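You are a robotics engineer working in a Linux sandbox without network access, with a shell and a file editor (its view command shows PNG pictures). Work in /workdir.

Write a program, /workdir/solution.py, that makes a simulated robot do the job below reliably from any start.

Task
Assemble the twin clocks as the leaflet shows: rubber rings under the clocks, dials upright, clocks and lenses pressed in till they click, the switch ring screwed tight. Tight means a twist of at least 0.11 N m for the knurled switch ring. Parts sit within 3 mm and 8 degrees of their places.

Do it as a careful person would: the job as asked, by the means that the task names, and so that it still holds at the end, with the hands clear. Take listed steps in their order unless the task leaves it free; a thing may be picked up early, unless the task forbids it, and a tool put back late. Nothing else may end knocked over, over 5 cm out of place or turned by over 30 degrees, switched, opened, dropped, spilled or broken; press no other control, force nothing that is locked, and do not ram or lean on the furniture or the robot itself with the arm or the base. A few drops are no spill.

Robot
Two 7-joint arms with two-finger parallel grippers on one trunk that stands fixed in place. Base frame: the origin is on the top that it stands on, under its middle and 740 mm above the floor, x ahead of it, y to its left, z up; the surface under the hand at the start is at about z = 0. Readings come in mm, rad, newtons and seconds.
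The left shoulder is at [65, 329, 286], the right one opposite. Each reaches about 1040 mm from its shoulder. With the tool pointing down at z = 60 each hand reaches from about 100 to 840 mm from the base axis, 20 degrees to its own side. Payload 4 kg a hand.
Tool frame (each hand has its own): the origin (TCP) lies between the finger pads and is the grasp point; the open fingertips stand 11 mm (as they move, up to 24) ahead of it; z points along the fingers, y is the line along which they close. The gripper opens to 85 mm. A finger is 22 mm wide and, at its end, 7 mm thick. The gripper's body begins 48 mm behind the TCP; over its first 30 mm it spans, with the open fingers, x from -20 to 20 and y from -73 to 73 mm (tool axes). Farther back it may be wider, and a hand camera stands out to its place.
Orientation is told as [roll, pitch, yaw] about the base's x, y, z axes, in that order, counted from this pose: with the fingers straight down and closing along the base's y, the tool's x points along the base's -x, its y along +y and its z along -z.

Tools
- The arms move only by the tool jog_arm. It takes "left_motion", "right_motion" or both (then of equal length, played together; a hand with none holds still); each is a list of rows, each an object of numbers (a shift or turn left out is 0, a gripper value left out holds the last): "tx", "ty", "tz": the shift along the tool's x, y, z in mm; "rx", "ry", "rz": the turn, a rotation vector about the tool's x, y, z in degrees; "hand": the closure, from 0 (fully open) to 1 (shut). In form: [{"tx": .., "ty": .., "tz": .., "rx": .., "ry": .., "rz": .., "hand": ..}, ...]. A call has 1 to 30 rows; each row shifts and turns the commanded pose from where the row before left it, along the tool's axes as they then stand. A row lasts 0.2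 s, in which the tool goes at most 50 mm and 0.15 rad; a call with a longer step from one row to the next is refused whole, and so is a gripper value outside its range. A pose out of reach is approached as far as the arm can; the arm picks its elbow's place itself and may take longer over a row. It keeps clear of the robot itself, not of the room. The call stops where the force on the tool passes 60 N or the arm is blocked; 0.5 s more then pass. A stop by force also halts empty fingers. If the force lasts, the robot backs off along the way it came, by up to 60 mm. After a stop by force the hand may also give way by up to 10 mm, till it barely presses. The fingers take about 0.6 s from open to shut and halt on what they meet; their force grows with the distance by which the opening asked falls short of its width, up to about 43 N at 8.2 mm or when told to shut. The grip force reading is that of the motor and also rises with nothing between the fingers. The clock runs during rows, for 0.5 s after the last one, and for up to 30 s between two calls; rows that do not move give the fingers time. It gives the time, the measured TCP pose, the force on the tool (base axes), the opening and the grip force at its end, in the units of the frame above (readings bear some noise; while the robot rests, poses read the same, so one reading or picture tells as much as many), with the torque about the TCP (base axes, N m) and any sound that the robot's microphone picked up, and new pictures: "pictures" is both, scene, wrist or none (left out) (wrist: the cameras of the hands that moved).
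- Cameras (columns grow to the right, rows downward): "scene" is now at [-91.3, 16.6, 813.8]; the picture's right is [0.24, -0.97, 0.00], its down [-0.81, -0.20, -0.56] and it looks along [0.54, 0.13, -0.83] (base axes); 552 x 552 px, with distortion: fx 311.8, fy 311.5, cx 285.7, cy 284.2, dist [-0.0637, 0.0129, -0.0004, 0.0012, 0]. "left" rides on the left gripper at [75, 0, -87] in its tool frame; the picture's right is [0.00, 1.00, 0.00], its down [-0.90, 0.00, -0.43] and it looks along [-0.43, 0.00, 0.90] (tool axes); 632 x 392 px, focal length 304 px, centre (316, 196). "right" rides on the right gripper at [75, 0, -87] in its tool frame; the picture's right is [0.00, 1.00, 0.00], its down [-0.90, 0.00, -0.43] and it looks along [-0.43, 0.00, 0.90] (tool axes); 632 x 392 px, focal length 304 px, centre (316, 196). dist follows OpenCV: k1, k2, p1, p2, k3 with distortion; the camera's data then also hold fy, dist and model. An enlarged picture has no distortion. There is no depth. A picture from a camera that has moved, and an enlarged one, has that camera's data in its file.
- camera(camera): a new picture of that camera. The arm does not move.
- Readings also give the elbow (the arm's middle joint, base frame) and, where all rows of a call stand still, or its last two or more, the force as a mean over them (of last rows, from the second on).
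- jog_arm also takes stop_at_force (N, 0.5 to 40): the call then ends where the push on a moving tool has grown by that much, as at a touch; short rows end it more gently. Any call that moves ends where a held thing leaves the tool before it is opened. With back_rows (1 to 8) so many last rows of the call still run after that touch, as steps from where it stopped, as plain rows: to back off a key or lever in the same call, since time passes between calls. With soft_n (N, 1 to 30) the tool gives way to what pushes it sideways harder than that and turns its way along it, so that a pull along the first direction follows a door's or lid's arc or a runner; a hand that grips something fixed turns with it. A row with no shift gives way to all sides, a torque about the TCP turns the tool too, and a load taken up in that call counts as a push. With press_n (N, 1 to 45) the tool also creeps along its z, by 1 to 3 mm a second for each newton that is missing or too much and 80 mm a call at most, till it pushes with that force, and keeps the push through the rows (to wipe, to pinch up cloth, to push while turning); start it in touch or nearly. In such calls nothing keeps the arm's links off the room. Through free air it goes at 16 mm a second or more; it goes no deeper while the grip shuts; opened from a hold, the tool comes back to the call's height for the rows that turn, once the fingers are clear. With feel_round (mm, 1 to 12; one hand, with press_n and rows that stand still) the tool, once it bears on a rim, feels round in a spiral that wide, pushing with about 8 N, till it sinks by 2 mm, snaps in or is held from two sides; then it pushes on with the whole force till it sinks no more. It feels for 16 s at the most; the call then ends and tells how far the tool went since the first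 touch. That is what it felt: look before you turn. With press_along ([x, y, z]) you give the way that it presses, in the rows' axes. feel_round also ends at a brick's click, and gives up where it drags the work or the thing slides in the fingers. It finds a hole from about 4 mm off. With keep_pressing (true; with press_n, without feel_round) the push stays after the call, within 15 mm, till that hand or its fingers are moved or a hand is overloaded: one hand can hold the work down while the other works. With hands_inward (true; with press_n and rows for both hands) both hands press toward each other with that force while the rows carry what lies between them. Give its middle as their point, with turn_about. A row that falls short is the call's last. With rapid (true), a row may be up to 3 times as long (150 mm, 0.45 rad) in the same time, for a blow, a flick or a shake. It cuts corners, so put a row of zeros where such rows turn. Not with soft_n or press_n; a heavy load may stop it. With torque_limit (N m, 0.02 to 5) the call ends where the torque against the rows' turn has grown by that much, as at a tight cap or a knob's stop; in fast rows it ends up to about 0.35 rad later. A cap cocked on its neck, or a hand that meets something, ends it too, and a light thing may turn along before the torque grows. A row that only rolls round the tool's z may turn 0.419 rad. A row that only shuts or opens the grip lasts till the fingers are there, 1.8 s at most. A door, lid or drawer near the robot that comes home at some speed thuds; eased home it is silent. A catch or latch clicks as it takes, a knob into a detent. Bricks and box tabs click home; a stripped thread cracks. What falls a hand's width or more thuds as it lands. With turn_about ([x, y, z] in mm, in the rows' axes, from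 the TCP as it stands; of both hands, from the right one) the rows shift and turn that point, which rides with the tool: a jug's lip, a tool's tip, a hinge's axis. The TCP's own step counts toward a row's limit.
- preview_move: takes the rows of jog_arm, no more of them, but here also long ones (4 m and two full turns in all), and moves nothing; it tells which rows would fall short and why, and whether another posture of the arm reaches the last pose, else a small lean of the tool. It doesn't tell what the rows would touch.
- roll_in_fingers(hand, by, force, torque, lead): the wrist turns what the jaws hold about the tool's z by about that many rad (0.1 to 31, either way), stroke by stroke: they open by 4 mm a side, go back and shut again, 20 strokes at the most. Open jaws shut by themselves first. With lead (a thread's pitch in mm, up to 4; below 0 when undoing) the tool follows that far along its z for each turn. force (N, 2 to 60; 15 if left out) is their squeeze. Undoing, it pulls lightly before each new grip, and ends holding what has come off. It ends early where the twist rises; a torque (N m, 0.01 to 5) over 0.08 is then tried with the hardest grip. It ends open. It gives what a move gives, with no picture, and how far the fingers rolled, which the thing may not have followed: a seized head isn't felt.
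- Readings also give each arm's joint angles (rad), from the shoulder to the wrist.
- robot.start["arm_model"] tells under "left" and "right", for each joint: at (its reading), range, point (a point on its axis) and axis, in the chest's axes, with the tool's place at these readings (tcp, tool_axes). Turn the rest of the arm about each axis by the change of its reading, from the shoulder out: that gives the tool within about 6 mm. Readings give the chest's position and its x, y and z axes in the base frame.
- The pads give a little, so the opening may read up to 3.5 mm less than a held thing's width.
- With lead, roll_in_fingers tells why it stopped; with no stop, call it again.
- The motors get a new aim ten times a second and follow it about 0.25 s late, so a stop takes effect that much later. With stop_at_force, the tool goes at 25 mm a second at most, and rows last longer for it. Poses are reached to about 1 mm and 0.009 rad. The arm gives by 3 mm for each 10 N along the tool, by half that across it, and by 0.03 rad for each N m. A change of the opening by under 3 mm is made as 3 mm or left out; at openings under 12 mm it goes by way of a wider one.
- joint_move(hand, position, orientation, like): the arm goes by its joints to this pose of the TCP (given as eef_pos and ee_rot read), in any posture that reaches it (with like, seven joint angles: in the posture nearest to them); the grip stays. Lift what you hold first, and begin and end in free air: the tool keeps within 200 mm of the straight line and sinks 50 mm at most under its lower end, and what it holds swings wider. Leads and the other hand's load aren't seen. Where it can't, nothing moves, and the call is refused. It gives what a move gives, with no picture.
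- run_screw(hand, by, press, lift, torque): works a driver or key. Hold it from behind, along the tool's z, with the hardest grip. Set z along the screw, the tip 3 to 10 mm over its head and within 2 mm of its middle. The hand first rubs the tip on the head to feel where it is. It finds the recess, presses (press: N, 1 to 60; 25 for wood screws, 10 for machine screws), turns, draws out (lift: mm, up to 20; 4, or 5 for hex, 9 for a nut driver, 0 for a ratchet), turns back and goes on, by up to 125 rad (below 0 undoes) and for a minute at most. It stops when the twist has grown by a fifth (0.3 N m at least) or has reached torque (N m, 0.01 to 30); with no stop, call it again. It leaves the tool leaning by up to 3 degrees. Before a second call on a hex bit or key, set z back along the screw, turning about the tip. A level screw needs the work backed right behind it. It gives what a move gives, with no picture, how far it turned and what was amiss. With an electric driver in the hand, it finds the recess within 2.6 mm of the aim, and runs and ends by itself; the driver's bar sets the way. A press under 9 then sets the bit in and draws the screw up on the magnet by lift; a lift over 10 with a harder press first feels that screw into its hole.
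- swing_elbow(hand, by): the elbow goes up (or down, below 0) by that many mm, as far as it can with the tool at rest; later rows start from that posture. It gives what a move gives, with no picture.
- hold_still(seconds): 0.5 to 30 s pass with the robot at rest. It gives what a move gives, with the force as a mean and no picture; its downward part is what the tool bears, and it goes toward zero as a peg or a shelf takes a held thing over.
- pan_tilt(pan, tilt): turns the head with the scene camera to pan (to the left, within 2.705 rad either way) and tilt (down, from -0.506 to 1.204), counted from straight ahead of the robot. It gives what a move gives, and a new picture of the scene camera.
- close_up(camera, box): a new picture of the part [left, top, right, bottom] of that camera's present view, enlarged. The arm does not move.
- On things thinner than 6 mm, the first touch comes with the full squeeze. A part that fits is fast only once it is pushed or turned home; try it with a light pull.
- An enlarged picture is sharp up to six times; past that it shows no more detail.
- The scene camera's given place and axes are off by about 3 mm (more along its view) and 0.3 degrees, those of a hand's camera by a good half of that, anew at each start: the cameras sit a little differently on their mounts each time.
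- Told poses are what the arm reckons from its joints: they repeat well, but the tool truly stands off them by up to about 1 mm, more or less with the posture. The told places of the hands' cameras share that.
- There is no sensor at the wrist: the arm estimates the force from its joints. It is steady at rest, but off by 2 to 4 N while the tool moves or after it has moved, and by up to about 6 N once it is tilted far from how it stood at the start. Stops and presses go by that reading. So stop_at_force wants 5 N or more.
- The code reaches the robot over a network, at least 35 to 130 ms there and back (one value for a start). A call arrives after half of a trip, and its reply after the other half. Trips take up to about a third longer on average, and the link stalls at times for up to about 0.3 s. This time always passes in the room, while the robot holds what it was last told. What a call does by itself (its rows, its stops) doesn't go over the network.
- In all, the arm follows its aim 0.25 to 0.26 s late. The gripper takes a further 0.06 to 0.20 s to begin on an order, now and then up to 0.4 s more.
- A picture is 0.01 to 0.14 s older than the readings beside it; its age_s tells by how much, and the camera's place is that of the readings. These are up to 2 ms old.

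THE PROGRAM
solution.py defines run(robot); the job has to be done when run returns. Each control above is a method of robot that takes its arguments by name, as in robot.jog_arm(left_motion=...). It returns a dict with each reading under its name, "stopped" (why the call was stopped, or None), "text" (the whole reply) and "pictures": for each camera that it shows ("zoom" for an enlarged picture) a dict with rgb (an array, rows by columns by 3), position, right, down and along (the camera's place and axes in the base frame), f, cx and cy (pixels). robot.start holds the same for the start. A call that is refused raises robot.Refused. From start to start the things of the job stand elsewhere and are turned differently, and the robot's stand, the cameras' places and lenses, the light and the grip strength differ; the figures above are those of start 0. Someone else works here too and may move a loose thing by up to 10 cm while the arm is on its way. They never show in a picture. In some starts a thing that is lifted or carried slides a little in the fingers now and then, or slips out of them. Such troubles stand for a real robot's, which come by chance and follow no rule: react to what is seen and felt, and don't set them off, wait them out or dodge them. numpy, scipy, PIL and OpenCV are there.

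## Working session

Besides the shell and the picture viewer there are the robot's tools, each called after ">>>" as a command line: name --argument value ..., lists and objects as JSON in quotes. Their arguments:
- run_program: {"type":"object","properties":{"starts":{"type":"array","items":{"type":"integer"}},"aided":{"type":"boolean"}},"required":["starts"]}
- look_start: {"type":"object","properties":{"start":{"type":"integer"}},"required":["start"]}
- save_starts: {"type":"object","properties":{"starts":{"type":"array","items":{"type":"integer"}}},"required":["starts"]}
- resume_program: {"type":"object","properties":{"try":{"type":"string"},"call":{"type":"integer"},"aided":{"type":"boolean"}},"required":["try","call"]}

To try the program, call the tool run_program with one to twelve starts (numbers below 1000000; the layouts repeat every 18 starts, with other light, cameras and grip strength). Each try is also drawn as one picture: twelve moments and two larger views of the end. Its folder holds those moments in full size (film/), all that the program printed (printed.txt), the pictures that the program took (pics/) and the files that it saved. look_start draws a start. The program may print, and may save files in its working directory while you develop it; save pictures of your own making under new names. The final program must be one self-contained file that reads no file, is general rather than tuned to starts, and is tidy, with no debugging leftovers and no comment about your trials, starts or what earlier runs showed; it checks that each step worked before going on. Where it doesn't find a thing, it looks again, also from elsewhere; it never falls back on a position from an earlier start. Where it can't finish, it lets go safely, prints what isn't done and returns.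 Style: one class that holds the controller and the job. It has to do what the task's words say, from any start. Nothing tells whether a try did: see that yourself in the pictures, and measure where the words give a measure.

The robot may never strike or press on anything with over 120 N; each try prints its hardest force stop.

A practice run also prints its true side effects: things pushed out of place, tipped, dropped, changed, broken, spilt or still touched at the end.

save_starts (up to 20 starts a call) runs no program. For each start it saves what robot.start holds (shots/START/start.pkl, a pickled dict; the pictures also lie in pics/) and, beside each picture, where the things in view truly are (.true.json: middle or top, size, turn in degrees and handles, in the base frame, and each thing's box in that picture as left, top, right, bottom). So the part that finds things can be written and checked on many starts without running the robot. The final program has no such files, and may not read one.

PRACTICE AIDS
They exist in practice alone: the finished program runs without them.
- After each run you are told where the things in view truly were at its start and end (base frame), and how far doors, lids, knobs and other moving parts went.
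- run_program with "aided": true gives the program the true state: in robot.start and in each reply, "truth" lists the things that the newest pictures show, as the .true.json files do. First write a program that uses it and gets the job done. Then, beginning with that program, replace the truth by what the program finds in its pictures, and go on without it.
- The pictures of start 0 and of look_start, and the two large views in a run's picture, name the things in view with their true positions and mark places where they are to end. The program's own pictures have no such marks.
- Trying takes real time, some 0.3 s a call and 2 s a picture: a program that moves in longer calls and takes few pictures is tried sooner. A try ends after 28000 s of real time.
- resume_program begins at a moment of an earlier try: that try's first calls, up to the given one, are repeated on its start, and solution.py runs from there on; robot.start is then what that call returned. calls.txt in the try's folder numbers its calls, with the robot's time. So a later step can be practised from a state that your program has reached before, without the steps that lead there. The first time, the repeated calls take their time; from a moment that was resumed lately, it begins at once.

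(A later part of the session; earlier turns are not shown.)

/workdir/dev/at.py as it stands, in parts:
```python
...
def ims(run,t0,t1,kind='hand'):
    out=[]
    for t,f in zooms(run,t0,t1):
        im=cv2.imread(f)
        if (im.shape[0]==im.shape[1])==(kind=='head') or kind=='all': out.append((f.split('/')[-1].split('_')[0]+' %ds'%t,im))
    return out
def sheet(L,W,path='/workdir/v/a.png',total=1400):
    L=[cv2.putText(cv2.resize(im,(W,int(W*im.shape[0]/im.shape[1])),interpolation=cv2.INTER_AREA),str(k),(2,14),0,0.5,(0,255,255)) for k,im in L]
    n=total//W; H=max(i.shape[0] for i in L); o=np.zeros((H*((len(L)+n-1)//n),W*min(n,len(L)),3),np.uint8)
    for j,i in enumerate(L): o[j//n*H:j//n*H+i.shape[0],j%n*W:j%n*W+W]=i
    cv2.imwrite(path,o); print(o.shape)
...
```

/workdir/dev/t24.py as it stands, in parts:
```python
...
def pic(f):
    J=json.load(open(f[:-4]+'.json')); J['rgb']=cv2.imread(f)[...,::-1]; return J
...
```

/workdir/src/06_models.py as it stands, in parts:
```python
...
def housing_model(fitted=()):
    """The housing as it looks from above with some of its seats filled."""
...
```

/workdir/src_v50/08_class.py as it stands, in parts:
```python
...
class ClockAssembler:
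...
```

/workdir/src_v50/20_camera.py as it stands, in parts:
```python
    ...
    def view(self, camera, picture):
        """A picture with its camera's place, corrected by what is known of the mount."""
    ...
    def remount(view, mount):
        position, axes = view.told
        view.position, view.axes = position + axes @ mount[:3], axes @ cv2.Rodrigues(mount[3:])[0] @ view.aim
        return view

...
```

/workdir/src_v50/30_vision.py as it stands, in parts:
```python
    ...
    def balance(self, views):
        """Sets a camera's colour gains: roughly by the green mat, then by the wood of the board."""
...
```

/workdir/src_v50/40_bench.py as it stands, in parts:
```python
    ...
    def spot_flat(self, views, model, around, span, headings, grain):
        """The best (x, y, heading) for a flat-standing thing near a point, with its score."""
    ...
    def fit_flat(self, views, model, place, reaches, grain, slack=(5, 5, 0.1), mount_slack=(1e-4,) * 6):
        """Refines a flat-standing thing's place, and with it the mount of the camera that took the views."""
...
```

```bash
cd /workdir; python final.py; cp solution.py final_v53.py; rm -rf src_v53; cp -r src src_v53; for d in runs/052_*; do echo $d; grep -h "^calibrate\|^head\|LOOK\|Setback" $d/log.txt | cut -c1-140; done; diff final_v50.py solution.py
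```

```text
2025 lines; long: []
debug left: []
attrs never read: set()
runs/052_start90000
calibrate left 3 [317.6  149.98  -0.  ] 0.89 [0.02 0.88 1.24 0.35 0.32 0.16]
calibrate right 3 [318.5  149.06   0.  ] 0.9 [-0.13 -0.54  2.48 -0.2   0.28  0.18]
head 0.89
LOOK 0.15 0 [320.28 148.91   0.  ] [318.5  149.06   0.  ] [486.54 178.91   0.03]
Setback: forced repeat 
calibrate left 3 [317.71 150.15  -0.  ] 0.89 [-0.22  1.03  1.31  1.22  0.06  0.06]
calibrate right 3 [318.69 149.35   0.  ] 0.9 [ 0.02 -0.54  1.99  0.12  0.13  0.07]
head 0.9
LOOK 0.15 -15 [320.31 148.94   0.  ] [318.69 149.35   0.  ] [486.78 179.17   0.03]
Setback: forced repeat 
calibrate left 3 [317.51 150.22  -0.  ] 0.89 [-0.22  1.19  1.55  1.09  0.57  0.23]
calibrate right 3 [318.53 149.27   0.  ] 0.88 [-0.13 -0.64  1.99 -0.36  0.1   0.09]
head 0.9
LOOK 0.4 15 [320.23 148.91   0.  ] [318.53 149.27   0.  ] [486.63 179.06   0.03]
Setback: forced repeat 
calibrate left 3 [317.61 150.04  -0.  ] 0.91 [-0.33  0.91  1.51  0.86  0.3   0.14]
calibrate right 3 [318.45 149.25   0.  ] 0.91 [-0.09 -0.54  2.1  -0.26  0.03  0.03]
head 0.9
LOOK -0.1 -30 [320.06 148.85   0.  ] [318.45 149.25   0.  ] [486.37 179.09   0.03]
runs/052_start90009
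calibrate left 3 [268.36 150.69  -0.  ] 0.9 [-0.72  1.74 -0.17  1.25  0.06  0.06]
calibrate right 3 [269.24 151.06   0.  ] 0.92 [ 0.21 -0.5  -4.18  1.92  0.01 -0.04]
head 0.88
LOOK 0.15 0 [271.18 151.34  -0.  ] [269.24 151.06   0.  ] [456.59 172.77  -0.1 ]
Setback: forced repeat 
calibrate left 3 [268.41 150.41   0.  ] 0.92 [-0.55  1.81  0.13  1.07 -0.48 -0.27]
calibrate right 3 [268.64 151.25   0.  ] 0.86 [-0.24 -0.47 -4.43  0.37 -0.2  -0.01]
head 0.88
LOOK 0.15 -15 [270.52 151.32   0.  ] [268.64 151.25   0.  ] [455.9  173.24  -0.1 ]
Setback: forced repeat 
calibrate left 3 [268.33 150.81  -0.  ] 0.87 [-0.77  1.44  0.12  0.24 -0.08 -0.08]
calibrate right 3 [268.78 151.5    0.  ] 0.85 [ 0.22 -1.12 -4.3   0.33 -0.34 -0.04]
head 0.87
LOOK 0.4 15 [270.63 151.63   0.  ] [268.78 151.5    0.  ] [455.99 173.71  -0.1 ]
Setback: forced repeat 
calibrate left 3 [268.36 150.86  -0.  ] 0.93 [-0.66  1.8   0.06  1.35 -0.37 -0.17]
calibrate right 3 [268.96 151.23  -0.  ] 0.91 [-0.06 -0.71 -4.09  1.29  0.62  0.27]
head 0.89
LOOK -0.1 -30 [270.72 151.23   0.  ] [268.96 151.23  -0.  ] [456.44 171.67  -0.1 ]
runs/052_start90010
calibrate left 3 [270.01  -0.16   0.  ] 0.92 [ 0.26  1.17  1.29  0.51  0.   -0.02]
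calibrate right 3 [269.88  -0.39   0.  ] 0.91 [ 0.51  2.01 -0.77  1.2  -0.11  0.05]
head 0.92
LOOK 0.15 0 [271.69  -0.72   0.  ] [269.88  -0.39   0.  ] [438.91  30.43  -0.03]
Setback: forced repeat 
calibrate left 3 [269.91  -0.14   0.  ] 0.91 [0.33 1.25 1.25 1.18 0.12 0.05]
calibrate right 3 [269.76  -0.18   0.  ] 0.94 [ 0.39  2.12 -0.92  1.08  0.34  0.17]
head 0.93
LOOK 0.15 -15 [271.52  -0.46   0.  ] [269.76  -0.18   0.  ] [438.79  30.4   -0.03]
Setback: forced repeat 
calibrate left 3 [269.79  -0.09   0.  ] 0.9 [0.3  1.22 1.37 0.75 0.27 0.08]
calibrate right 3 [269.62  -0.45   0.  ] 0.91 [ 0.38  2.13 -0.49  1.44  0.25  0.17]
head 0.92
LOOK 0.4 15 [271.39  -0.63   0.  ] [269.62  -0.45   0.  ] [438.63  30.25  -0.03]
Setback: forced repeat 
calibrate left 3 [269.9   -0.06   0.  ] 0.9 [ 0.42  1.28  1.54  1.6  -0.4  -0.17]
calibrate right 3 [269.53  -0.27   0.  ] 0.93 [ 0.41  1.97 -0.82  1.31  0.41  0.27]
head 0.92
LOOK -0.1 -30 [271.22  -0.48   0.  ] [269.53  -0.27   0.  ] [438.33  29.97  -0.02]
runs/052_start90024
calibrate left 3 [295.28  34.39   2.88] 0.9 [0.06 0.78 2.12 1.14 0.19 0.  ]
calibrate right 3 [294.24  33.12   2.87] 0.84 [ 0.16  0.77  0.61  1.34 -0.07 -0.1 ]
head 0.87
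LOOK 0.15 0 [276.65  51.74  -0.04] [294.24  33.12   2.87] [455.64 149.58   0.09]
Setback: forced repeat 
calibrate left 3 [295.13  34.24   2.88] 0.88 [ 0.09  0.84  2.12  1.42 -0.01  0.03]
calibrate right 3 [294.39  33.13   2.87] 0.86 [ 0.13  0.61  0.53  0.62 -0.29 -0.14]
head 0.87
LOOK 0.15 -15 [276.7   51.82  -0.04] [294.39  33.13   2.87] [455.67 149.56   0.09]
Setback: forced repeat 
calibrate left 3 [295.12  34.38   2.88] 0.9 [0.16 0.71 2.12 0.73 0.35 0.13]
calibrate right 3 [294.4   33.23   2.87] 0.85 [ 0.21  0.68  0.54  0.87 -0.21 -0.17]
head 0.42
Setback: the head camera and the hands' cameras do not agree 
calibrate left 3 [295.24  34.28   2.88] 0.9 [ 0.08  0.87  2.18  1.42 -0.1  -0.03]
calibrate right 3 [294.16  33.09   2.87] 0.86 [-0.02  0.82  0.41  1.54 -0.14 -0.15]
head 0.89
LOOK -0.1 -30 [276.57  51.78  -0.04] [294.16  33.09   2.87] [455.58 149.73   0.09]
214a215,217
> # The head's pan and the hands' swivel, in rad and degrees, for the first look over the bench and its repeats.
> FIRST_LOOKS = ((0.15, 0), (0.15, -15), (0.4, 15), (-0.1, -30))
> 
837c840,857
<     def calibrate(self, hand):
---
>     def fit_mount(self, hand, views):
>         """A hand camera's mount and the housing's place, with how well they fit.
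> 
>         The cups' rims lie close together and are easily taken for each other, so it tries several first guesses.
>         """
>         model, headings = housing_model(self.fitted), self.housing[2] + np.arange(-6, 7, 2) * DEG
>         spots = np.array([self.spot_flat([view], model, self.housing, 28, headings, 1.2)[0] for view in views])
>         shifts = np.vstack([np.c_[np.eye(2), -view.axes[:2, :2]] for view in views] + [0.2 * np.eye(4)[2:]])
>         rough = np.linalg.lstsq(shifts, np.r_[spots[:, :2].ravel(), 0, 0], rcond=None)[0]
>         fits = []
>         for sideways, depth in itertools.product((rough[2:], (0, 0)), (0, 3, -3)):
>             self.mount[hand] = np.r_[sideways, depth, 0, 0, 0]
>             place, quality = self.fit_flat(views, model, np.r_[rough[:2], spots[:, 2].mean()],
>                                            (5, 4, 3, 3, 2, 2, 1.5, 1, 1), 0.4, mount_slack=(2, 2, 2) + (0.003,) * 3)
>             fits.append((self.mount[hand], place, quality))
>         return max(fits, key=lambda fit: fit[2])
> 
>     def calibrate(self, hand, swivel):
840c860,861
<         views, model, middle = [], housing_model(self.fitted), np.r_[self.housing[:2], 85]
---
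>         self.mount[hand] = np.zeros(6)
>         views, middle = [], np.r_[self.housing[:2], 85]
842c863
<             rotation = turn(UP, SIDE[hand] * yaw * DEG) @ TOOL_DOWN
---
>             rotation = turn(UP, SIDE[hand] * (yaw + swivel) * DEG) @ TOOL_DOWN
848,854c869
<             headings = self.housing[2] + np.arange(-6, 7, 2) * DEG
<             spots = np.array([self.spot_flat([view], model, self.housing, 28, headings, 1.2)[0] for view in views])
<             shifts = np.vstack([np.c_[np.eye(2), -view.axes[:2, :2]] for view in views] + [0.2 * np.eye(4)[2:]])
<             rough = np.linalg.lstsq(shifts, np.r_[spots[:, :2].ravel(), 0, 0], rcond=None)[0]
<             self.mount[hand][:2] += rough[2:]
<             place, quality = self.fit_flat(views, model, np.r_[rough[:2], spots[:, 2].mean()],
<                                            (5, 4, 3, 3, 2, 2, 1.5, 1, 1), 0.4, mount_slack=(2, 2, 2) + (0.003,) * 3)
---
>             self.mount[hand], place, quality = self.fit_mount(hand, views)
856d870
<                 self.mount[hand] = np.zeros(6)
877c891
<     def learn_bench(self, pan):
---
>     def learn_bench(self, pan, swivel):
893c907
<             self.calibrate(hand)
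---
>             self.calibrate(hand, swivel)
1995c2009
<         if any(self.attempt(self.learn_bench, pan) for pan in (0.15, 0.15, 0.4, -0.1)):
---
>         if any(self.attempt(self.learn_bench, *outlook) for outlook in FIRST_LOOKS):
```

```bash
cd /workdir; grep -n "pan_tilt" runs/052_start90024/calls.txt; cd dev; python - <<'E'
from at import *
L=ims('052_start90024',0,400,'head'); print([k for k,_ in L])
sheet(L[6:14],350)
E
```

```text
5:5 7.7 s pan_tilt
32:32 45.5 s pan_tilt
59:59 82.2 s pan_tilt
86:86 121.5 s pan_tilt
['007 8s', '008 8s', '036 44s', '037 44s', '039 46s', '040 46s', '068 80s', '069 80s', '071 82s', '072 82s', '100 119s', '101 119s', '103 121s', '104 122s', '131 158s', '132 158s', '133 158s', '134 158s']
(700, 1400, 3)
```

View /workdir/v/a.png

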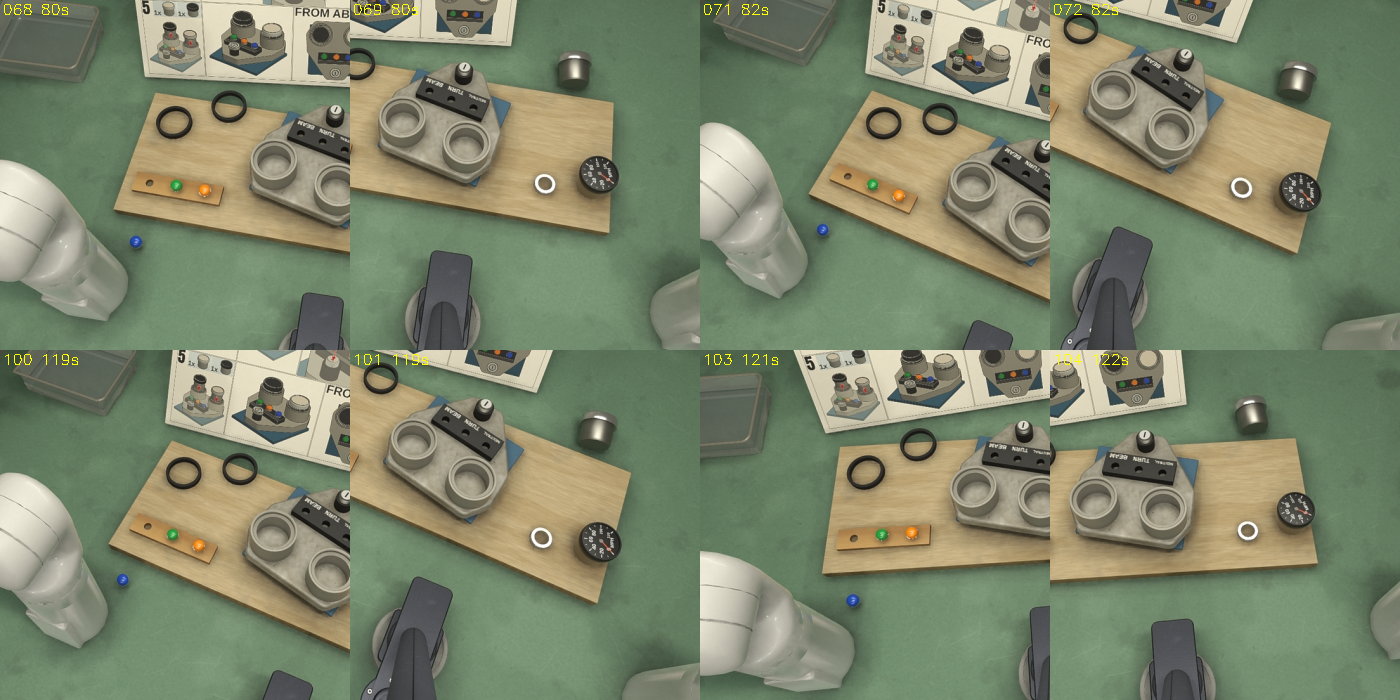

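```bash
cd /workdir/dev; cat > t32.py <<'E'
from t24 import *
k=np.array([1,1,57.3]); run='/workdir/runs/052_start90024/pics/'
H=np.array([294.4,33.23,2.87]); model=housing_model()
HS=(3,3,4,.005,.005,.005)
for h in (2.865,2.87,2.875):
  H[2]=h
  A=ClockAssembler(Fake)
  for sc,ov in (('006',('036','037')),('038',('068','069')),('070',('100','101'))):
    A.head_view=A.view('scene',pic(run+sc+'_scene.png')); A.balance([A.head_view])
    O=[A.view('scene',pic(run+o+'_zoom.png')) for o in ov]
    place,_=A.spot_flat(O,model,H,30,H[2:],1.5); shift=np.r_[H[:2]-place[:2],0]
    m=A.mount['scene'].copy(); m[:3]+=shift@A.head_view.told[1]
    out=[]
    for reaches in ((3,3,2,2,1.5,1.5),(5,4,3,3,2,1.5),(7,6,4,3,2,1.5)):
        A.mount['scene']=m.copy(); views=[A.remount(v,m) for v in O]
        _,q=A.fit_flat(views,model,H,reaches,0.8,slack=(1e-3,1e-3,1e-5),mount_slack=HS); out+=[round(q,2),A.mount['scene']*[1,1,1,1e3,1e3,1e3]]
    print(sc,shift,*out)
E
python t32.py
```

```text
006 [3. 0. 0.] 0.87 [-0.5  -2.12  1.59 -1.13 -0.3   9.87] 0.87 [-0.54 -2.13  1.65 -1.14 -0.25  9.92] 0.91 [-0.55 -2.09  1.64 -1.1  -0.23  9.76]
038 [1.5 0.  0. ] 0.87 [-0.75 -3.04  1.6  -2.25  0.04 11.77] 0.87 [-0.72 -3.    1.63 -2.2  -0.   11.66] 0.87 [-0.75 -3.02  1.63 -2.23  0.04 11.69]
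070 [3. 0. 0.] 0.88 [-0.29 -4.58  1.21 -2.62 -0.13 12.34] 0.88 [-0.36 -4.51  1.12 -2.53 -0.05 12.24] 0.88 [-0.33 -4.55  1.18 -2.58 -0.08 12.31]
006 [3. 0. 0.] 0.87 [-0.06 -2.12  1.59 -1.33 -0.69  5.91] 0.88 [-0.05 -2.21  1.59 -1.42 -0.7   6.14] 0.87 [-0.02 -2.17  1.6  -1.37 -0.76  6.07]
038 [1.5 0.  0. ] 0.87 [-0.02 -3.21  1.46 -2.67 -0.71  7.29] 0.87 [-0.01 -3.19  1.49 -2.64 -0.73  7.28] 0.87 [ 0.   -3.18  1.48 -2.63 -0.75  7.27]
070 [3. 0. 0.] 0.88 [ 0.59 -4.56  0.79 -3.43 -1.24  7.81] 0.88 [ 0.56 -4.58  0.78 -3.44 -1.2   7.8 ] 0.88 [ 0.55 -4.56  0.74 -3.42 -1.2   7.79]
006 [3. 0. 0.] 0.88 [ 0.33 -2.24  1.62 -1.67 -1.    2.25] 0.88 [ 0.33 -2.28  1.53 -1.7  -1.02  2.37] 0.87 [ 0.38 -2.3   1.59 -1.73 -1.07  2.39]
038 [1.5 0.  0. ] 0.87 [ 0.63 -3.34  1.39 -3.04 -1.36  2.87] 0.87 [ 0.6  -3.31  1.34 -3.   -1.32  2.76] 0.87 [ 0.6  -3.3   1.35 -2.99 -1.32  2.69]
070 [1.5 0.  0. ] 0.88 [ 0.99 -3.79  0.72 -3.31 -1.69  3.29] 0.88 [ 1.02 -3.78  0.75 -3.28 -1.73  3.29] 0.88 [ 1.   -3.83  0.76 -3.34 -1.69  3.31]
```

```bash
cd /workdir; cmp solution.py final_v53.py && echo same; grep -n "log(\|truth\|open(" solution.py | head
```

```text
same
649:        mat = colours[(np.log(colours + 1.0) @ [-0.5, 1, -0.5] > 0.14) & (colours[:, 1] > 50)]
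659:        return np.log(np.minimum(view.image * gain, 250 * gain.min()) + np.float32(12))
666:        dark = ramp(light, np.log(95), np.log(65))
674:            "dim": ramp(light, np.log(130), np.log(100)) * ramp(np.hypot(warm, cold), 0.2, 0.12),
677:            "grey": plain * ramp(light, np.log(60), np.log(80)),
```

>>> run_program --starts '[90027,90028,90029,90030,90031,90032,90033,90034,90035]'

```text
start 90027: the program ran to its end; ended at 564 s after 412 calls; force stops 0; side effects: none; picture: runs/053_start90027/film.png
truly, at the start (base frame, mm): clock housing middle [269.0, 150.0, 59.0], turned -90.0 degrees; rubber mounting ring middle [311.0, 385.0, 24.0], turned -90.0 degrees; rubber mounting ring middle [311.0, 293.0, 24.0], turned -90.0 degrees; green lamp lens middle [185.0, 342.0, 30.0], turned -169.0 degrees; orange lamp lens middle [211.0, 295.0, 30.0], turned -90.0 degrees; blue lamp lens middle [211.0, 385.0, 30.0], turned -90.0 degrees; black speedometer middle [316.0, -75.0, 42.0], turned -70.0 degrees; white rev counter middle [409.0, 10.0, 31.0], turned -180.0 degrees; knurled switch ring middle [216.0, -30.0, 23.0], turned -90.0 degrees; clocks leaflet middle [549.0, 163.0, 133.0], turned -96.0 degrees; clock parts board middle [271.0, 150.0, 13.0], turned -90.0 degrees
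truly, at the end (base frame, mm): clock housing middle [269.0, 150.0, 59.0], turned -90.0 degrees; rubber mounting ring middle [319.0, 200.0, 100.0], turned -89.0 degrees; rubber mounting ring middle [319.0, 100.0, 100.0], turned -89.0 degrees; green lamp lens middle [253.0, 186.0, 79.0], turned -169.0 degrees; orange lamp lens middle [253.0, 150.0, 79.0], turned 179.0 degrees; blue lamp lens middle [253.0, 114.0, 79.0], turned -117.0 degrees; black speedometer middle [319.0, 200.0, 95.0], turned -90.0 degrees; white rev counter middle [319.0, 100.0, 95.0], turned -89.0 degrees; knurled switch ring middle [202.0, 150.0, 91.0], turned -91.0 degrees; water tub middle [466.0, 650.0, 28.0], turned -90.0 degrees; yellow duster middle [309.0, -393.0, 22.0], its own corners [[368.0, -370.0, 5.0], [415.0, -434.0, 17.0], [259.0, -335.0, 43.0], [304.0, -303.0, 1.0]], 20% lying open; clock parts board middle [271.0, 150.0, 13.0], turned -90.0 degrees; clocks leaflet middle [549.0, 163.0, 133.0], turned -96.0 degrees
The twin clocks are assembled.

start 90028: the program ran to its end; ended at 470 s after 307 calls; force stops 0; side effects: none; picture: runs/053_start90028/film.png
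truly, at the start (base frame, mm): clock housing middle [269.0, 0.0, 59.0], turned -90.0 degrees; rubber mounting ring middle [335.0, 246.0, 24.0], turned -84.0 degrees; rubber mounting ring middle [370.0, 154.0, 24.0], turned -42.0 degrees; green lamp lens middle [211.0, 190.0, 30.0], turned -90.0 degrees; orange lamp lens middle [253.0, 185.0, 30.0], turned -151.0 degrees; blue lamp lens middle [139.0, 237.0, 12.0], turned 73.0 degrees; black speedometer middle [316.0, -225.0, 42.0], turned -70.0 degrees; white rev counter middle [316.0, -145.0, 42.0], turned -115.0 degrees; knurled switch ring middle [216.0, -180.0, 23.0], turned -90.0 degrees; clocks leaflet middle [531.0, 28.0, 133.0], turned -92.0 degrees; clock parts board middle [271.0, 0.0, 13.0], turned -90.0 degrees
truly, at the end (base frame, mm): clock housing middle [269.0, 0.0, 59.0], turned -90.0 degrees; rubber mounting ring middle [319.0, 51.0, 100.0], turned -54.0 degrees; rubber mounting ring middle [319.0, -49.0, 100.0], turned -44.0 degrees; green lamp lens middle [253.0, 36.0, 79.0], turned 135.0 degrees; orange lamp lens middle [253.0, 0.0, 79.0], turned 119.0 degrees; blue lamp lens middle [253.0, -36.0, 79.0], turned 73.0 degrees; black speedometer middle [319.0, 50.0, 95.0], turned -88.0 degrees; white rev counter middle [319.0, -50.0, 95.0], turned -90.0 degrees; knurled switch ring middle [202.0, 0.0, 91.0], turned -61.0 degrees; yellow duster middle [309.0, -543.0, 22.0], its own corners [[368.0, -520.0, 5.0], [415.0, -584.0, 17.0], [259.0, -485.0, 43.0], [304.0, -453.0, 1.0]], 20% lying open; water tub middle [466.0, 500.0, 28.0], turned -90.0 degrees
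The twin clocks are assembled.

start 90029: the program ran to its end; ended at 531 s after 366 calls; force stops 0; side effects: none; picture: runs/053_start90029/film.png
truly, at the start (base frame, mm): clock housing middle [319.0, 150.0, 59.0], turned -90.0 degrees; rubber mounting ring middle [361.0, 385.0, 24.0], turned -90.0 degrees; rubber mounting ring middle [438.0, 362.0, 20.0], turned -172.0 degrees; green lamp lens middle [291.0, 356.0, 30.0], turned 75.0 degrees; orange lamp lens middle [298.0, 299.0, 30.0], turned -62.0 degrees; blue lamp lens middle [149.0, 353.0, 9.0], turned 99.0 degrees; black speedometer middle [379.0, -97.0, 42.0], turned -84.0 degrees; white rev counter middle [366.0, 5.0, 42.0], turned -115.0 degrees; knurled switch ring middle [266.0, -30.0, 23.0], turned -90.0 degrees; clocks leaflet middle [569.0, 42.0, 133.0], turned -88.0 degrees; clock parts board middle [321.0, 150.0, 13.0], turned -90.0 degrees
truly, at the end (base frame, mm): clock housing middle [319.0, 150.0, 59.0], turned -90.0 degrees; rubber mounting ring middle [369.0, 200.0, 100.0], turned -90.0 degrees; rubber mounting ring middle [369.0, 100.0, 100.0], turned -115.0 degrees; green lamp lens middle [303.0, 186.0, 79.0], turned 80.0 degrees; orange lamp lens middle [303.0, 150.0, 79.0], turned -152.0 degrees; blue lamp lens middle [303.0, 114.0, 79.0], turned -58.0 degrees; black speedometer middle [369.0, 200.0, 95.0], turned -90.0 degrees; white rev counter middle [369.0, 100.0, 95.0], turned -90.0 degrees; knurled switch ring middle [252.0, 150.0, 91.0], turned -90.0 degrees; yellow duster middle [359.0, -393.0, 22.0], its own corners [[418.0, -370.0, 5.0], [465.0, -434.0, 17.0], [309.0, -335.0, 43.0], [354.0, -303.0, 1.0]], 20% lying open; water tub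 middle [516.0, 650.0, 28.0], turned -90.0 degrees; clock parts board middle [321.0, 150.0, 13.0], turned -90.0 degrees
The twin clocks are assembled.

start 90030: the program ran to its end; ended at 707 s after 473 calls; force stops 0; side effects: none; picture: runs/053_start90030/film.png
truly, at the start (base frame, mm): clock housing middle [269.0, 50.0, 59.0], turned -90.0 degrees; rubber mounting ring middle [311.0, 285.0, 24.0], turned -90.0 degrees; rubber mounting ring middle [357.0, 198.0, 24.0], turned -106.0 degrees; green lamp lens middle [253.0, 232.0, 30.0], turned -125.0 degrees; orange lamp lens middle [41.0, 271.0, 9.0], turned -124.0 degrees; black speedometer middle [271.0, -198.0, 42.0], turned -69.0 degrees; white rev counter middle [316.0, -95.0, 42.0], turned -115.0 degrees; knurled switch ring middle [216.0, -130.0, 23.0], turned -90.0 degrees; clocks leaflet middle [546.0, 43.0, 133.0], turned -85.0 degrees; clock parts board middle [271.0, 50.0, 13.0], turned -90.0 degrees
truly, at the end (base frame, mm): clock housing middle [269.0, 50.0, 59.0], turned -90.0 degrees; rubber mounting ring middle [319.0, 100.0, 100.0], turned -121.0 degrees; rubber mounting ring middle [319.0, 1.0, 100.0], turned -107.0 degrees; green lamp lens middle [253.0, 86.0, 79.0], turned 145.0 degrees; orange lamp lens middle [253.0, 50.0, 79.0], turned -18.0 degrees; blue lamp lens middle [253.0, 14.0, 79.0], turned 46.0 degrees; black speedometer middle [319.0, 100.0, 95.0], turned -90.0 degrees; white rev counter middle [319.0, 0.0, 95.0], turned -90.0 degrees; knurled switch ring middle [202.0, 50.0, 91.0], turned -61.0 degrees; yellow duster middle [309.0, -493.0, 22.0], its own corners [[368.0, -470.0, 5.0], [415.0, -534.0, 17.0], [259.0, -435.0, 43.0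], [304.0, -403.0, 1.0]], 20% lying open; water tub middle [466.0, 550.0, 28.0], turned -90.0 degrees
The twin clocks are assembled.

start 90031: the program ran to its end; ended at 481 s after 313 calls; force stops 0; side effects: none; picture: runs/053_start90031/film.png
truly, at the start (base frame, mm): clock housing middle [319.0, 50.0, 59.0], turned -90.0 degrees; rubber mounting ring middle [361.0, 285.0, 24.0], turned -90.0 degrees; rubber mounting ring middle [441.0, 258.0, 19.0], turned 97.0 degrees; green lamp lens middle [298.0, 252.0, 30.0], turned 151.0 degrees; orange lamp lens middle [215.0, 241.0, 30.0], turned 46.0 degrees; blue lamp lens middle [261.0, 285.0, 30.0], turned -90.0 degrees; black speedometer middle [312.0, -199.0, 42.0], turned -129.0 degrees; white rev counter middle [366.0, -95.0, 42.0], turned -115.0 degrees; knurled switch ring middle [266.0, -130.0, 23.0], turned -90.0 degrees; clocks leaflet middle [598.0, 73.0, 133.0], turned -91.0 degrees; clock parts board middle [321.0, 50.0, 13.0], turned -90.0 degrees; water tub middle [516.0, 550.0, 28.0], turned -90.0 degrees
truly, at the end (base frame, mm): clock housing middle [319.0, 50.0, 59.0], turned -90.0 degrees; rubber mounting ring middle [369.0, 100.0, 100.0], turned -88.0 degrees; rubber mounting ring middle [369.0, 0.0, 100.0], turned 100.0 degrees; green lamp lens middle [303.0, 86.0, 79.0], turned 17.0 degrees; orange lamp lens middle [303.0, 50.0, 79.0], turned -44.0 degrees; blue lamp lens middle [303.0, 14.0, 79.0], turned -92.0 degrees; black speedometer middle [369.0, 100.0, 95.0], turned -90.0 degrees; white rev counter middle [369.0, 0.0, 95.0], turned -90.0 degrees; knurled switch ring middle [252.0, 50.0, 91.0], turned -60.0 degrees; yellow duster middle [359.0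, -493.0, 22.0], its own corners [[418.0, -470.0, 5.0], [465.0, -534.0, 17.0], [309.0, -435.0, 43.0], [354.0, -403.0, 1.0]], 20% lying open; water tub middle [516.0, 550.0, 28.0], turned -90.0 degrees
The twin clocks are assembled.

start 90032: the program ran to its end; ended at 1194 s after 891 calls; force stops 0; side effects: none; picture: runs/053_start90032/film.png
truly, at the start (base frame, mm): clock housing middle [269.0, 50.0, 59.0], turned -90.0 degrees; rubber mounting ring middle [278.0, 297.0, 24.0], turned -8.0 degrees; rubber mounting ring middle [311.0, 193.0, 24.0], turned -90.0 degrees; green lamp lens middle [169.0, 211.0, 30.0], turned 70.0 degrees; orange lamp lens middle [211.0, 195.0, 30.0], turned -90.0 degrees; blue lamp lens middle [187.0, 291.0, 30.0], turned 26.0 degrees; black speedometer middle [316.0, -175.0, 42.0], turned -70.0 degrees; white rev counter middle [316.0, -95.0, 42.0], turned -115.0 degrees; knurled switch ring middle [216.0, -130.0, 23.0], turned -90.0 degrees; clocks leaflet middle [527.0, -56.0, 133.0], turned -82.0 degrees; clock parts board middle [271.0, 50.0, 13.0], turned -90.0 degrees
truly, at the end (base frame, mm): clock housing middle [269.0, 50.0, 59.0], turned -90.0 degrees; rubber mounting ring middle [319.0, 101.0, 100.0], turned -38.0 degrees; rubber mounting ring middle [407.0, 108.0, 26.0], turned -80.0 degrees; green lamp lens middle [253.0, 86.0, 79.0], turned -42.0 degrees; orange lamp lens middle [253.0, 50.0, 79.0], turned 178.0 degrees; blue lamp lens middle [253.0, 14.0, 79.0], turned 25.0 degrees; black speedometer middle [319.0, 100.0, 95.0], turned -90.0 degrees; white rev counter middle [316.0, -95.0, 42.0], turned -115.0 degrees; knurled switch ring middle [202.0, 50.0, 91.0], turned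 -65.0 degrees; yellow duster middle [309.0, -493.0, 22.0], its own corners [[368.0, -470.0, 5.0], [415.0, -534.0, 17.0], [259.0, -435.0, 43.0], [304.0, -403.0, 1.0]], 20% lying open; water tub middle [466.0, 550.0, 28.0], turned -90.0 degrees
Not done: the rubber ring under the white clock. Last hindrance: no rubber ring is to be seen.
Not done: the white clock. Last hindrance: none.

start 90033: the program ran to its end; ended at 653 s after 462 calls; force stops 0; side effects: none; picture: runs/053_start90033/film.png
truly, at the start (base frame, mm): clock housing middle [319.0, 50.0, 59.0], turned -90.0 degrees; rubber mounting ring middle [341.0, 299.0, 24.0], turned 155.0 degrees; rubber mounting ring middle [386.0, 210.0, 24.0], turned -5.0 degrees; green lamp lens middle [301.0, 219.0, 30.0], turned 8.0 degrees; orange lamp lens middle [149.0, 230.0, 12.0], turned -140.0 degrees; blue lamp lens middle [261.0, 285.0, 30.0], turned -90.0 degrees; black speedometer middle [387.0, -201.0, 42.0], turned -178.0 degrees; white rev counter middle [463.0, -102.0, 26.0], turned -105.0 degrees; knurled switch ring middle [266.0, -130.0, 23.0], turned -90.0 degrees; clock parts board middle [321.0, 50.0, 13.0], turned -90.0 degrees; clocks leaflet middle [586.0, 142.0, 133.0], turned -91.0 degrees
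truly, at the end (base frame, mm): clock housing middle [319.0, 50.0, 59.0], turned -90.0 degrees; rubber mounting ring middle [369.0, 101.0, 100.0], turned 156.0 degrees; rubber mounting ring middle [369.0, 1.0, 100.0], turned -34.0 degrees; green lamp lens middle [303.0, 86.0, 79.0], turned -83.0 degrees; orange lamp lens middle [303.0, 50.0, 79.0], turned 8.0 degrees; blue lamp lens middle [303.0, 14.0, 79.0], turned -89.0 degrees; black speedometer middle [369.0, 100.0, 95.0], turned -90.0 degrees; white rev counter middle [369.0, 0.0, 95.0], turned -90.0 degrees; knurled switch ring middle [252.0, 50.0, 91.0], turned -90.0 degrees; yellow duster middle [359.0, -493.0, 22.0], its own corners [[418.0, -470.0, 5.0], [465.0, -534.0, 17.0], [309.0, -435.0, 43.0], [354.0, -403.0, 1.0]], 20% lying open; water tub middle [516.0, 550.0, 28.0], turned -90.0 degrees
The twin clocks are assembled.

start 90034: the program ran to its end; ended at 458 s after 309 calls; force stops 0; side effects: none; picture: runs/053_start90034/film.png
truly, at the start (base frame, mm): clock housing middle [319.0, 50.0, 59.0], turned -90.0 degrees; rubber mounting ring middle [422.0, 280.0, 24.0], turned 111.0 degrees; rubber mounting ring middle [361.0, 193.0, 24.0], turned -90.0 degrees; green lamp lens middle [261.0, 240.0, 30.0], turned -90.0 degrees; orange lamp lens middle [261.0, 195.0, 30.0], turned -90.0 degrees; blue lamp lens middle [200.0, 250.0, 12.0], turned -90.0 degrees; black speedometer middle [366.0, -175.0, 42.0], turned -70.0 degrees; white rev counter middle [366.0, -95.0, 42.0], turned -115.0 degrees; knurled switch ring middle [266.0, -130.0, 23.0], turned -90.0 degrees; clock parts board middle [321.0, 50.0, 13.0], turned -90.0 degrees; clocks leaflet middle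 [586.0, 96.0, 133.0], turned -89.0 degrees
truly, at the end (base frame, mm): clock housing middle [319.0, 50.0, 59.0], turned -90.0 degrees; rubber mounting ring middle [369.0, 100.0, 100.0], turned 111.0 degrees; rubber mounting ring middle [370.0, 0.0, 100.0], turned -89.0 degrees; green lamp lens middle [303.0, 86.0, 79.0], turned -179.0 degrees; orange lamp lens middle [303.0, 50.0, 79.0], turned -180.0 degrees; blue lamp lens middle [303.0, 14.0, 79.0], turned -89.0 degrees; black speedometer middle [369.0, 100.0, 95.0], turned -89.0 degrees; white rev counter middle [369.0, 0.0, 95.0], turned -90.0 degrees; knurled switch ring middle [252.0, 50.0, 91.0], turned -62.0 degrees; yellow duster middle [359.0, -493.0, 22.0], its own corners [[418.0, -470.0, 5.0], [465.0, -534.0, 17.0], [309.0, -435.0, 43.0], [354.0, -403.0, 1.0]], 20% lying open; water tub middle [516.0, 550.0, 28.0], turned -90.0 degrees
The twin clocks are assembled.

start 90035: the program ran to its end; ended at 595 s after 446 calls; force stops 0; side effects: none; picture: runs/053_start90035/film.png
truly, at the start (base frame, mm): clock housing middle [315.0, 134.0, 59.0], turned -87.0 degrees; rubber mounting ring middle [346.0, 371.0, 24.0], turned -87.0 degrees; rubber mounting ring middle [425.0, 293.0, 21.0], turned 24.0 degrees; green lamp lens middle [275.0, 323.0, 30.0], turned -140.0 degrees; orange lamp lens middle [291.0, 278.0, 30.0], turned -177.0 degrees; black speedometer middle [373.0, -88.0, 42.0], turned -67.0 degrees; white rev counter middle [369.0, -9.0, 42.0], turned -112.0 degrees; knurled switch ring middle [271.0, -48.0, 23.0], turned -87.0 degrees; clocks leaflet middle [580.0, 194.0, 133.0], turned -89.0 degrees; clock parts board middle [317.0, 134.0, 13.0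], turned -87.0 degrees
truly, at the end (base frame, mm): clock housing middle [315.0, 134.0, 59.0], turned -88.0 degrees; rubber mounting ring middle [363.0, 186.0, 100.0], turned -84.0 degrees; rubber mounting ring middle [367.0, 85.0, 100.0], turned 20.0 degrees; green lamp lens middle [297.0, 169.0, 79.0], turned 167.0 degrees; orange lamp lens middle [299.0, 133.0, 79.0], turned 96.0 degrees; blue lamp lens middle [300.0, 97.0, 79.0], turned 44.0 degrees; black speedometer middle [363.0, 185.0, 95.0], turned -87.0 degrees; white rev counter middle [367.0, 86.0, 95.0], turned -88.0 degrees; knurled switch ring middle [248.0, 131.0, 91.0], turned -86.0 degrees; yellow duster middle [359.0, -393.0, 22.0], its own corners [[418.0, -370.0, 5.0], [465.0, -434.0, 17.0], [309.0, -335.0, 43.0], [354.0, -303.0, 1.0]], 20% lying open; water tub middle [516.0, 650.0, 28.0], turned -90.0 degrees; clocks leaflet middle [580.0, 194.0, 133.0], turned -89.0 degrees
The twin clocks are assembled.
```

```bash
cd /workdir; grep -c hold_still runs/053_*/calls.txt; grep -n "hold_still\|roll_in" runs/053_start90032/calls.txt; cat src/55_search.py; cat src/45_survey.py
```

```text
runs/053_start90027/calls.txt:0
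runs/053_start90028/calls.txt:0
runs/053_start90029/calls.txt:0
runs/053_start90030/calls.txt:0
runs/053_start90031/calls.txt:0
runs/053_start90032/calls.txt:1
runs/053_start90033/calls.txt:0
runs/053_start90034/calls.txt:0
runs/053_start90035/calls.txt:0
159:159 245.4 s roll_in_fingers
160:160 290.2 s roll_in_fingers
224:224 365.5 s hold_still
    def ease(self, hand, position, rotation=TOOL_DOWN):
        """How easily, up to 1, a hand reaches a pose; below 0 if it does not."""
        return min(self.reach_margin(hand, position, rotation) / 100, 1)

    def hands_for(self, point):
        return sorted(HANDS, key=lambda hand: -self.ease(hand, point + 60 * UP) - 1e-4 * SIDE[hand] * (point[1] - 200))

    def two_views(self, point, radius, hands):
        for hand in hands:
            self.use(hand)
            views = self.look_at(hand, point, radius)
            views += self.look_at(hand, point, radius, views) if views else []
            if len(views) == 2:
                return views
        return []

    @staticmethod
    def upright(part):
        return angle_between(part.axis, UP) < 7 * DEG

    @staticmethod
    def plausible(part):
        edges, shades = part.scores.mean(0)
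        if KIND[part.name] == "lens" and part.axis[2] > -0.5 and shades < 0.15:
            return False
        return edges > 0.36 and part.score > 0.6

    @staticmethod
    def body(part):
        return SHAPES[part.name].corners @ swing(UP, part.axis).T + part.centre

    def sunken(self, part, seat):
        """Whether a pose would put a part deeper into the housing than it can go."""
        corners, miss = self.body(part), part.centre - self.seat_centre(seat)
        if part.axis[2] < 0.8 and np.mean(corners[:, 2] < self.height_at(corners) - 8) > 0.4:
            return True
        return np.linalg.norm(miss[:2]) < 12 and miss[2] < -5

    def settled(self, part):
        """Puts a part that lies all but on the ground right onto it."""
        corners = self.body(part)
        lowest = corners[corners[:, 2].argmin()]
        gap = lowest[2] - self.height_at(lowest)
        if abs(gap) < 2.5 and lowest[2] < 30:
            part.centre = part.centre - gap * UP
        return part

    def examine(self, seat, point):
        """The pose of a seat's part near a point, from close by; None if it is not there."""
        name = seat.part
        radius = SHAPES[name].size + 14
        levels = {0.0, BOARD_TOP, *self.height_at(point + circle(0, 0, 0, 10, 4)).tolist()}
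        if np.linalg.norm(point - self.seat_centre(seat)) < 25:
            levels = {seat.foot + 1.5, seat.mouth}
        levels = [level for level in levels if abs(level + SHAPES[name].height / 2 - point[2]) < 45]
        views = self.two_views(point, radius, self.hands_for(point))
        if not views or not levels:
            return None
        part = self.recognise(name, views, point, 20, levels)
        if part.score > 0.45 and not (self.upright(part) and self.plausible(part)):
            views += self.look_at(views[0].camera, part.centre, radius, views)
            part = self.recognise(name, views, part.centre, 12, levels)
        log("examine", name, point, "->", part.centre, part.axis, part.scores.ravel())
        if not self.plausible(part) or self.sunken(part, seat):
            return None
        part = self.settled(part)
        part.views, part.needle = views, None
        if name == "switch ring":
            part.axis = self.ring_topside(views, part)
        if KIND[name] == "clock" and self.upright(part):
            part.needle, clarity, identity = self.read_dial(views, part)
            log("dial", np.arctan2(*part.needle[1::-1]) / DEG, clarity, identity)
            if clarity < 0.08 or identity != name:
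                return None
        return part

    def wide_views(self, hand):
        """Pictures of one half of the bench from a raised hand."""
        self.use(hand)
        views, side = [], SIDE[hand]
        for x, y, z, yaw in ((200, 130, 420, 0), (270, 100, 400, 90)):
            rotation = turn(UP, side * yaw * DEG) @ TOOL_DOWN
            if self.travel(hand, [x, self.board[1] + side * y, z] - rotation @ CAMERA_AT, rotation):
                views.append(self.picture(hand))
        self.park(hand)
        return views

    def candidates(self, name, views, on_housing=False, strictness=1.0):
        """Points worth a closer look for a part, the likeliest first."""
        points = []
        for sign in SIGNS[name]:
            found = [spot for view in views for spot in self.sightings(view, sign, on_housing)
                     if spot.score > sign[-1] * strictness]
            dial = {"black clock": 0.3, "white clock": -0.1}.get(name, 0)
            points += [spot.point for spot in sorted(found, key=lambda spot: -spot.score - dial * spot.darkness)]
        return points

    def changes(self, name, near):
        """Points where something has turned up since a part was last taken: on the ground, and propped higher."""
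        shape, points = SHAPES[name], []
        for before, now in zip(self.earlier_overview, self.overview):
            change = np.linalg.norm(cv2.GaussianBlur(self.log_colour(now) - self.log_colour(before), None, 1.2), axis=2)
            new = (change > 0.2) * self.shade(now, "taken") * self.masked(now, self.blocking(True)).seen > 0.5
            patches = cv2.morphologyEx(new.astype(np.uint8), cv2.MORPH_CLOSE, np.ones((7, 7), np.uint8))
            _, _, stats, middles = cv2.connectedComponentsWithStats(patches)
            for area, pixel in zip(stats[1:, cv2.CC_STAT_AREA], middles[1:]):
                point = self.grounded(now, pixel, min(shape.radius, shape.height / 2))
                if area * (np.linalg.norm(point - now.position) / now.focal) ** 2 > 0.2 * shape.area:
                    points.append(point)
        for point in sorted(points, key=lambda point: np.linalg.norm(point - near))[:6]:
            yield point
            if point[2] > 60:
                yield point + 32 * unit(self.head_view.position - point)

    def leads(self, seat):
        """Ever less likely places to look for a part."""
        name, views = seat.part, list(self.overview)
        last, home = self.last_seen.get(name), self.seat_centre(seat)
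        if seat.label in self.begun or last is not None and np.linalg.norm((last - home)[:2]) < 35:
            yield home
        likely = self.candidates(name, views)[:3]
        if last is not None:
            yield from (point for point in likely if np.linalg.norm(point - last) < 120)
            yield from self.changes(name, last)
            yield last
        yield from likely
        self.survey()
        yield from self.candidates(name, self.overview)[:4]
        for hand in HANDS:
            views += self.wide_views(hand)
            yield from self.candidates(name, views[-2:])[:4]
        yield from self.candidates(name, views, on_housing=True)[:4]
        yield home
        self.survey()
        views += [self.head_zoom(x, y) for x in (-150, 130) for y in (-400, 0, 400)]
        yield from self.candidates(name, views, strictness=0.5)[:8]

    def find(self, seat):
        """A seat's part; not the twin that is fitted, nor, for one round, one that no hand could get at."""
        tried = [self.seat_centre(other) for other in self.fitted if KIND[other.part] == KIND[seat.part]]
        shunned, self.dead_ends = tried + self.dead_ends, []
        for point in self.leads(seat):
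            if all(np.linalg.norm(point - other) > 16 for other in tried):
                tried.append(point)
                part = self.examine(seat, point)
                if part and all(np.linalg.norm(part.centre - other) > 9 for other in shunned):
                    return part
        raise Setback(f"no {seat.part} is to be seen")

    def fixtures(self):
        """Outlines, at their tops, of the housing with what is fitted to it."""
        fitted = [circle(*seat.at, seat.foot + SHAPES[seat.part].height, SHAPES[seat.part].radius)
                  for seat in self.fitted]
        return [self.placed(self.housing, block) for block in HOUSING_BLOCKS + fitted]

    def leaflet_sheet(self):
        return self.placed(self.leaflet, on_leaflet(rectangle(0, 297, -212, 212, 0)))

    def draw_maps(self):
        """The heights of what stands fixed, and those that a travelling hand keeps above."""
        def raised(heights, tops):
            for top in tops:
                cells = ((top[:, :2] - MAP_ORIGIN) / MAP_CELL * 16).round().astype(np.int32)[:, ::-1]
                layer = cv2.fillConvexPoly(np.zeros_like(heights), cv2.convexHull(cells.copy()), top[0, 2], shift=4)
                heights = np.maximum(heights, layer)
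            return heights

        slope = np.tan(LEAFLET_LEAN)
        bench = [self.placed(self.board, top) for top in (rectangle(-110, 110, -280, 280, BOARD_TOP), LENS_HOLDER)]
        bench += [self.placed(self.leaflet, rectangle(z * slope - 3, 180, -214, 214, z)) for z in range(4, 272, 4)]
        bench = raised(np.zeros(MAP_SHAPE, np.float32), bench + self.fixtures())
        margin = cv2.getStructuringElement(cv2.MORPH_ELLIPSE, (9, 9))
        self.heights = raised(bench, ROBOT_BLOCKS)
        self.airspace = np.maximum(cv2.dilate(self.heights, None), cv2.dilate(bench, margin)).clip(CLUTTER_HEIGHT)

    def blocking(self, on_housing):
        """Bodies in whose outlines no part is looked for."""
        blocks = ROBOT_BLOCKS + ([] if on_housing else self.fixtures())
        bodies = [np.vstack([np.minimum(top, [np.inf, np.inf, 300]), top * [1, 1, 0]]) for top in blocks]
        return bodies + [self.leaflet_sheet()]

    def grounded(self, view, pixel, lift):
        """The point that shows at a pixel, if it is so far over the map."""
        ray = self.on_level(view, pixel, np.arange(135.0, 0, -2)[:, None])
        return ray[np.argmax(ray[:, 2] <= np.minimum(self.height_at(ray), CUP_RIM) + lift)]

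    def sightings(self, view, sign, on_housing):
        """Points where a view shows a sign of a part, each with how well it does."""
        shade, band, lacking, lift, _ = sign
        grain, middle = 1.5, np.array(view.image.shape[1::-1]) / 2
        middle = self.on_level(view, middle, BOARD_TOP + lift)
        top = self.redrawn(self.masked(view, self.blocking(on_housing)), middle, 400, grain, -UP)

        def share(name, inner, outer):
            steps = np.arange(-round(outer / grain), round(outer / grain) + 1) * grain
            radii = np.hypot(steps, steps[:, None])
            kernel = ((radii >= inner) & (radii <= outer)).astype(np.float32)
            has, seen = (cv2.filter2D(image, -1, kernel / kernel.sum())
                         for image in (self.shade(top, name) * top.seen, top.seen))
            return has / np.maximum(seen, 0.6), seen

        score = share(shade, *band)[0]
        for has, seen in (share(shade if on_housing else "taken", *other) for other in lacking):
            score -= 0.7 * has + 0.3 * (1 - seen)
        peaks = (score >= cv2.dilate(score, np.ones((17, 17), np.uint8))) & (score > 0.12)
        found = []
        for row, column in zip(*np.nonzero(peaks)):
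            point = self.grounded(top, (column, row), lift)
            if ((BENCH_AREA[0] < point[:2]) & (point[:2] < BENCH_AREA[1])).all():
                darkness = sample(self.shade(top, "dim"), self.project(top, point + circle(0, 0, 8, 10))).mean()
                found.append(Record(point=point, score=float(score[row, column]), darkness=darkness))
        return found
```

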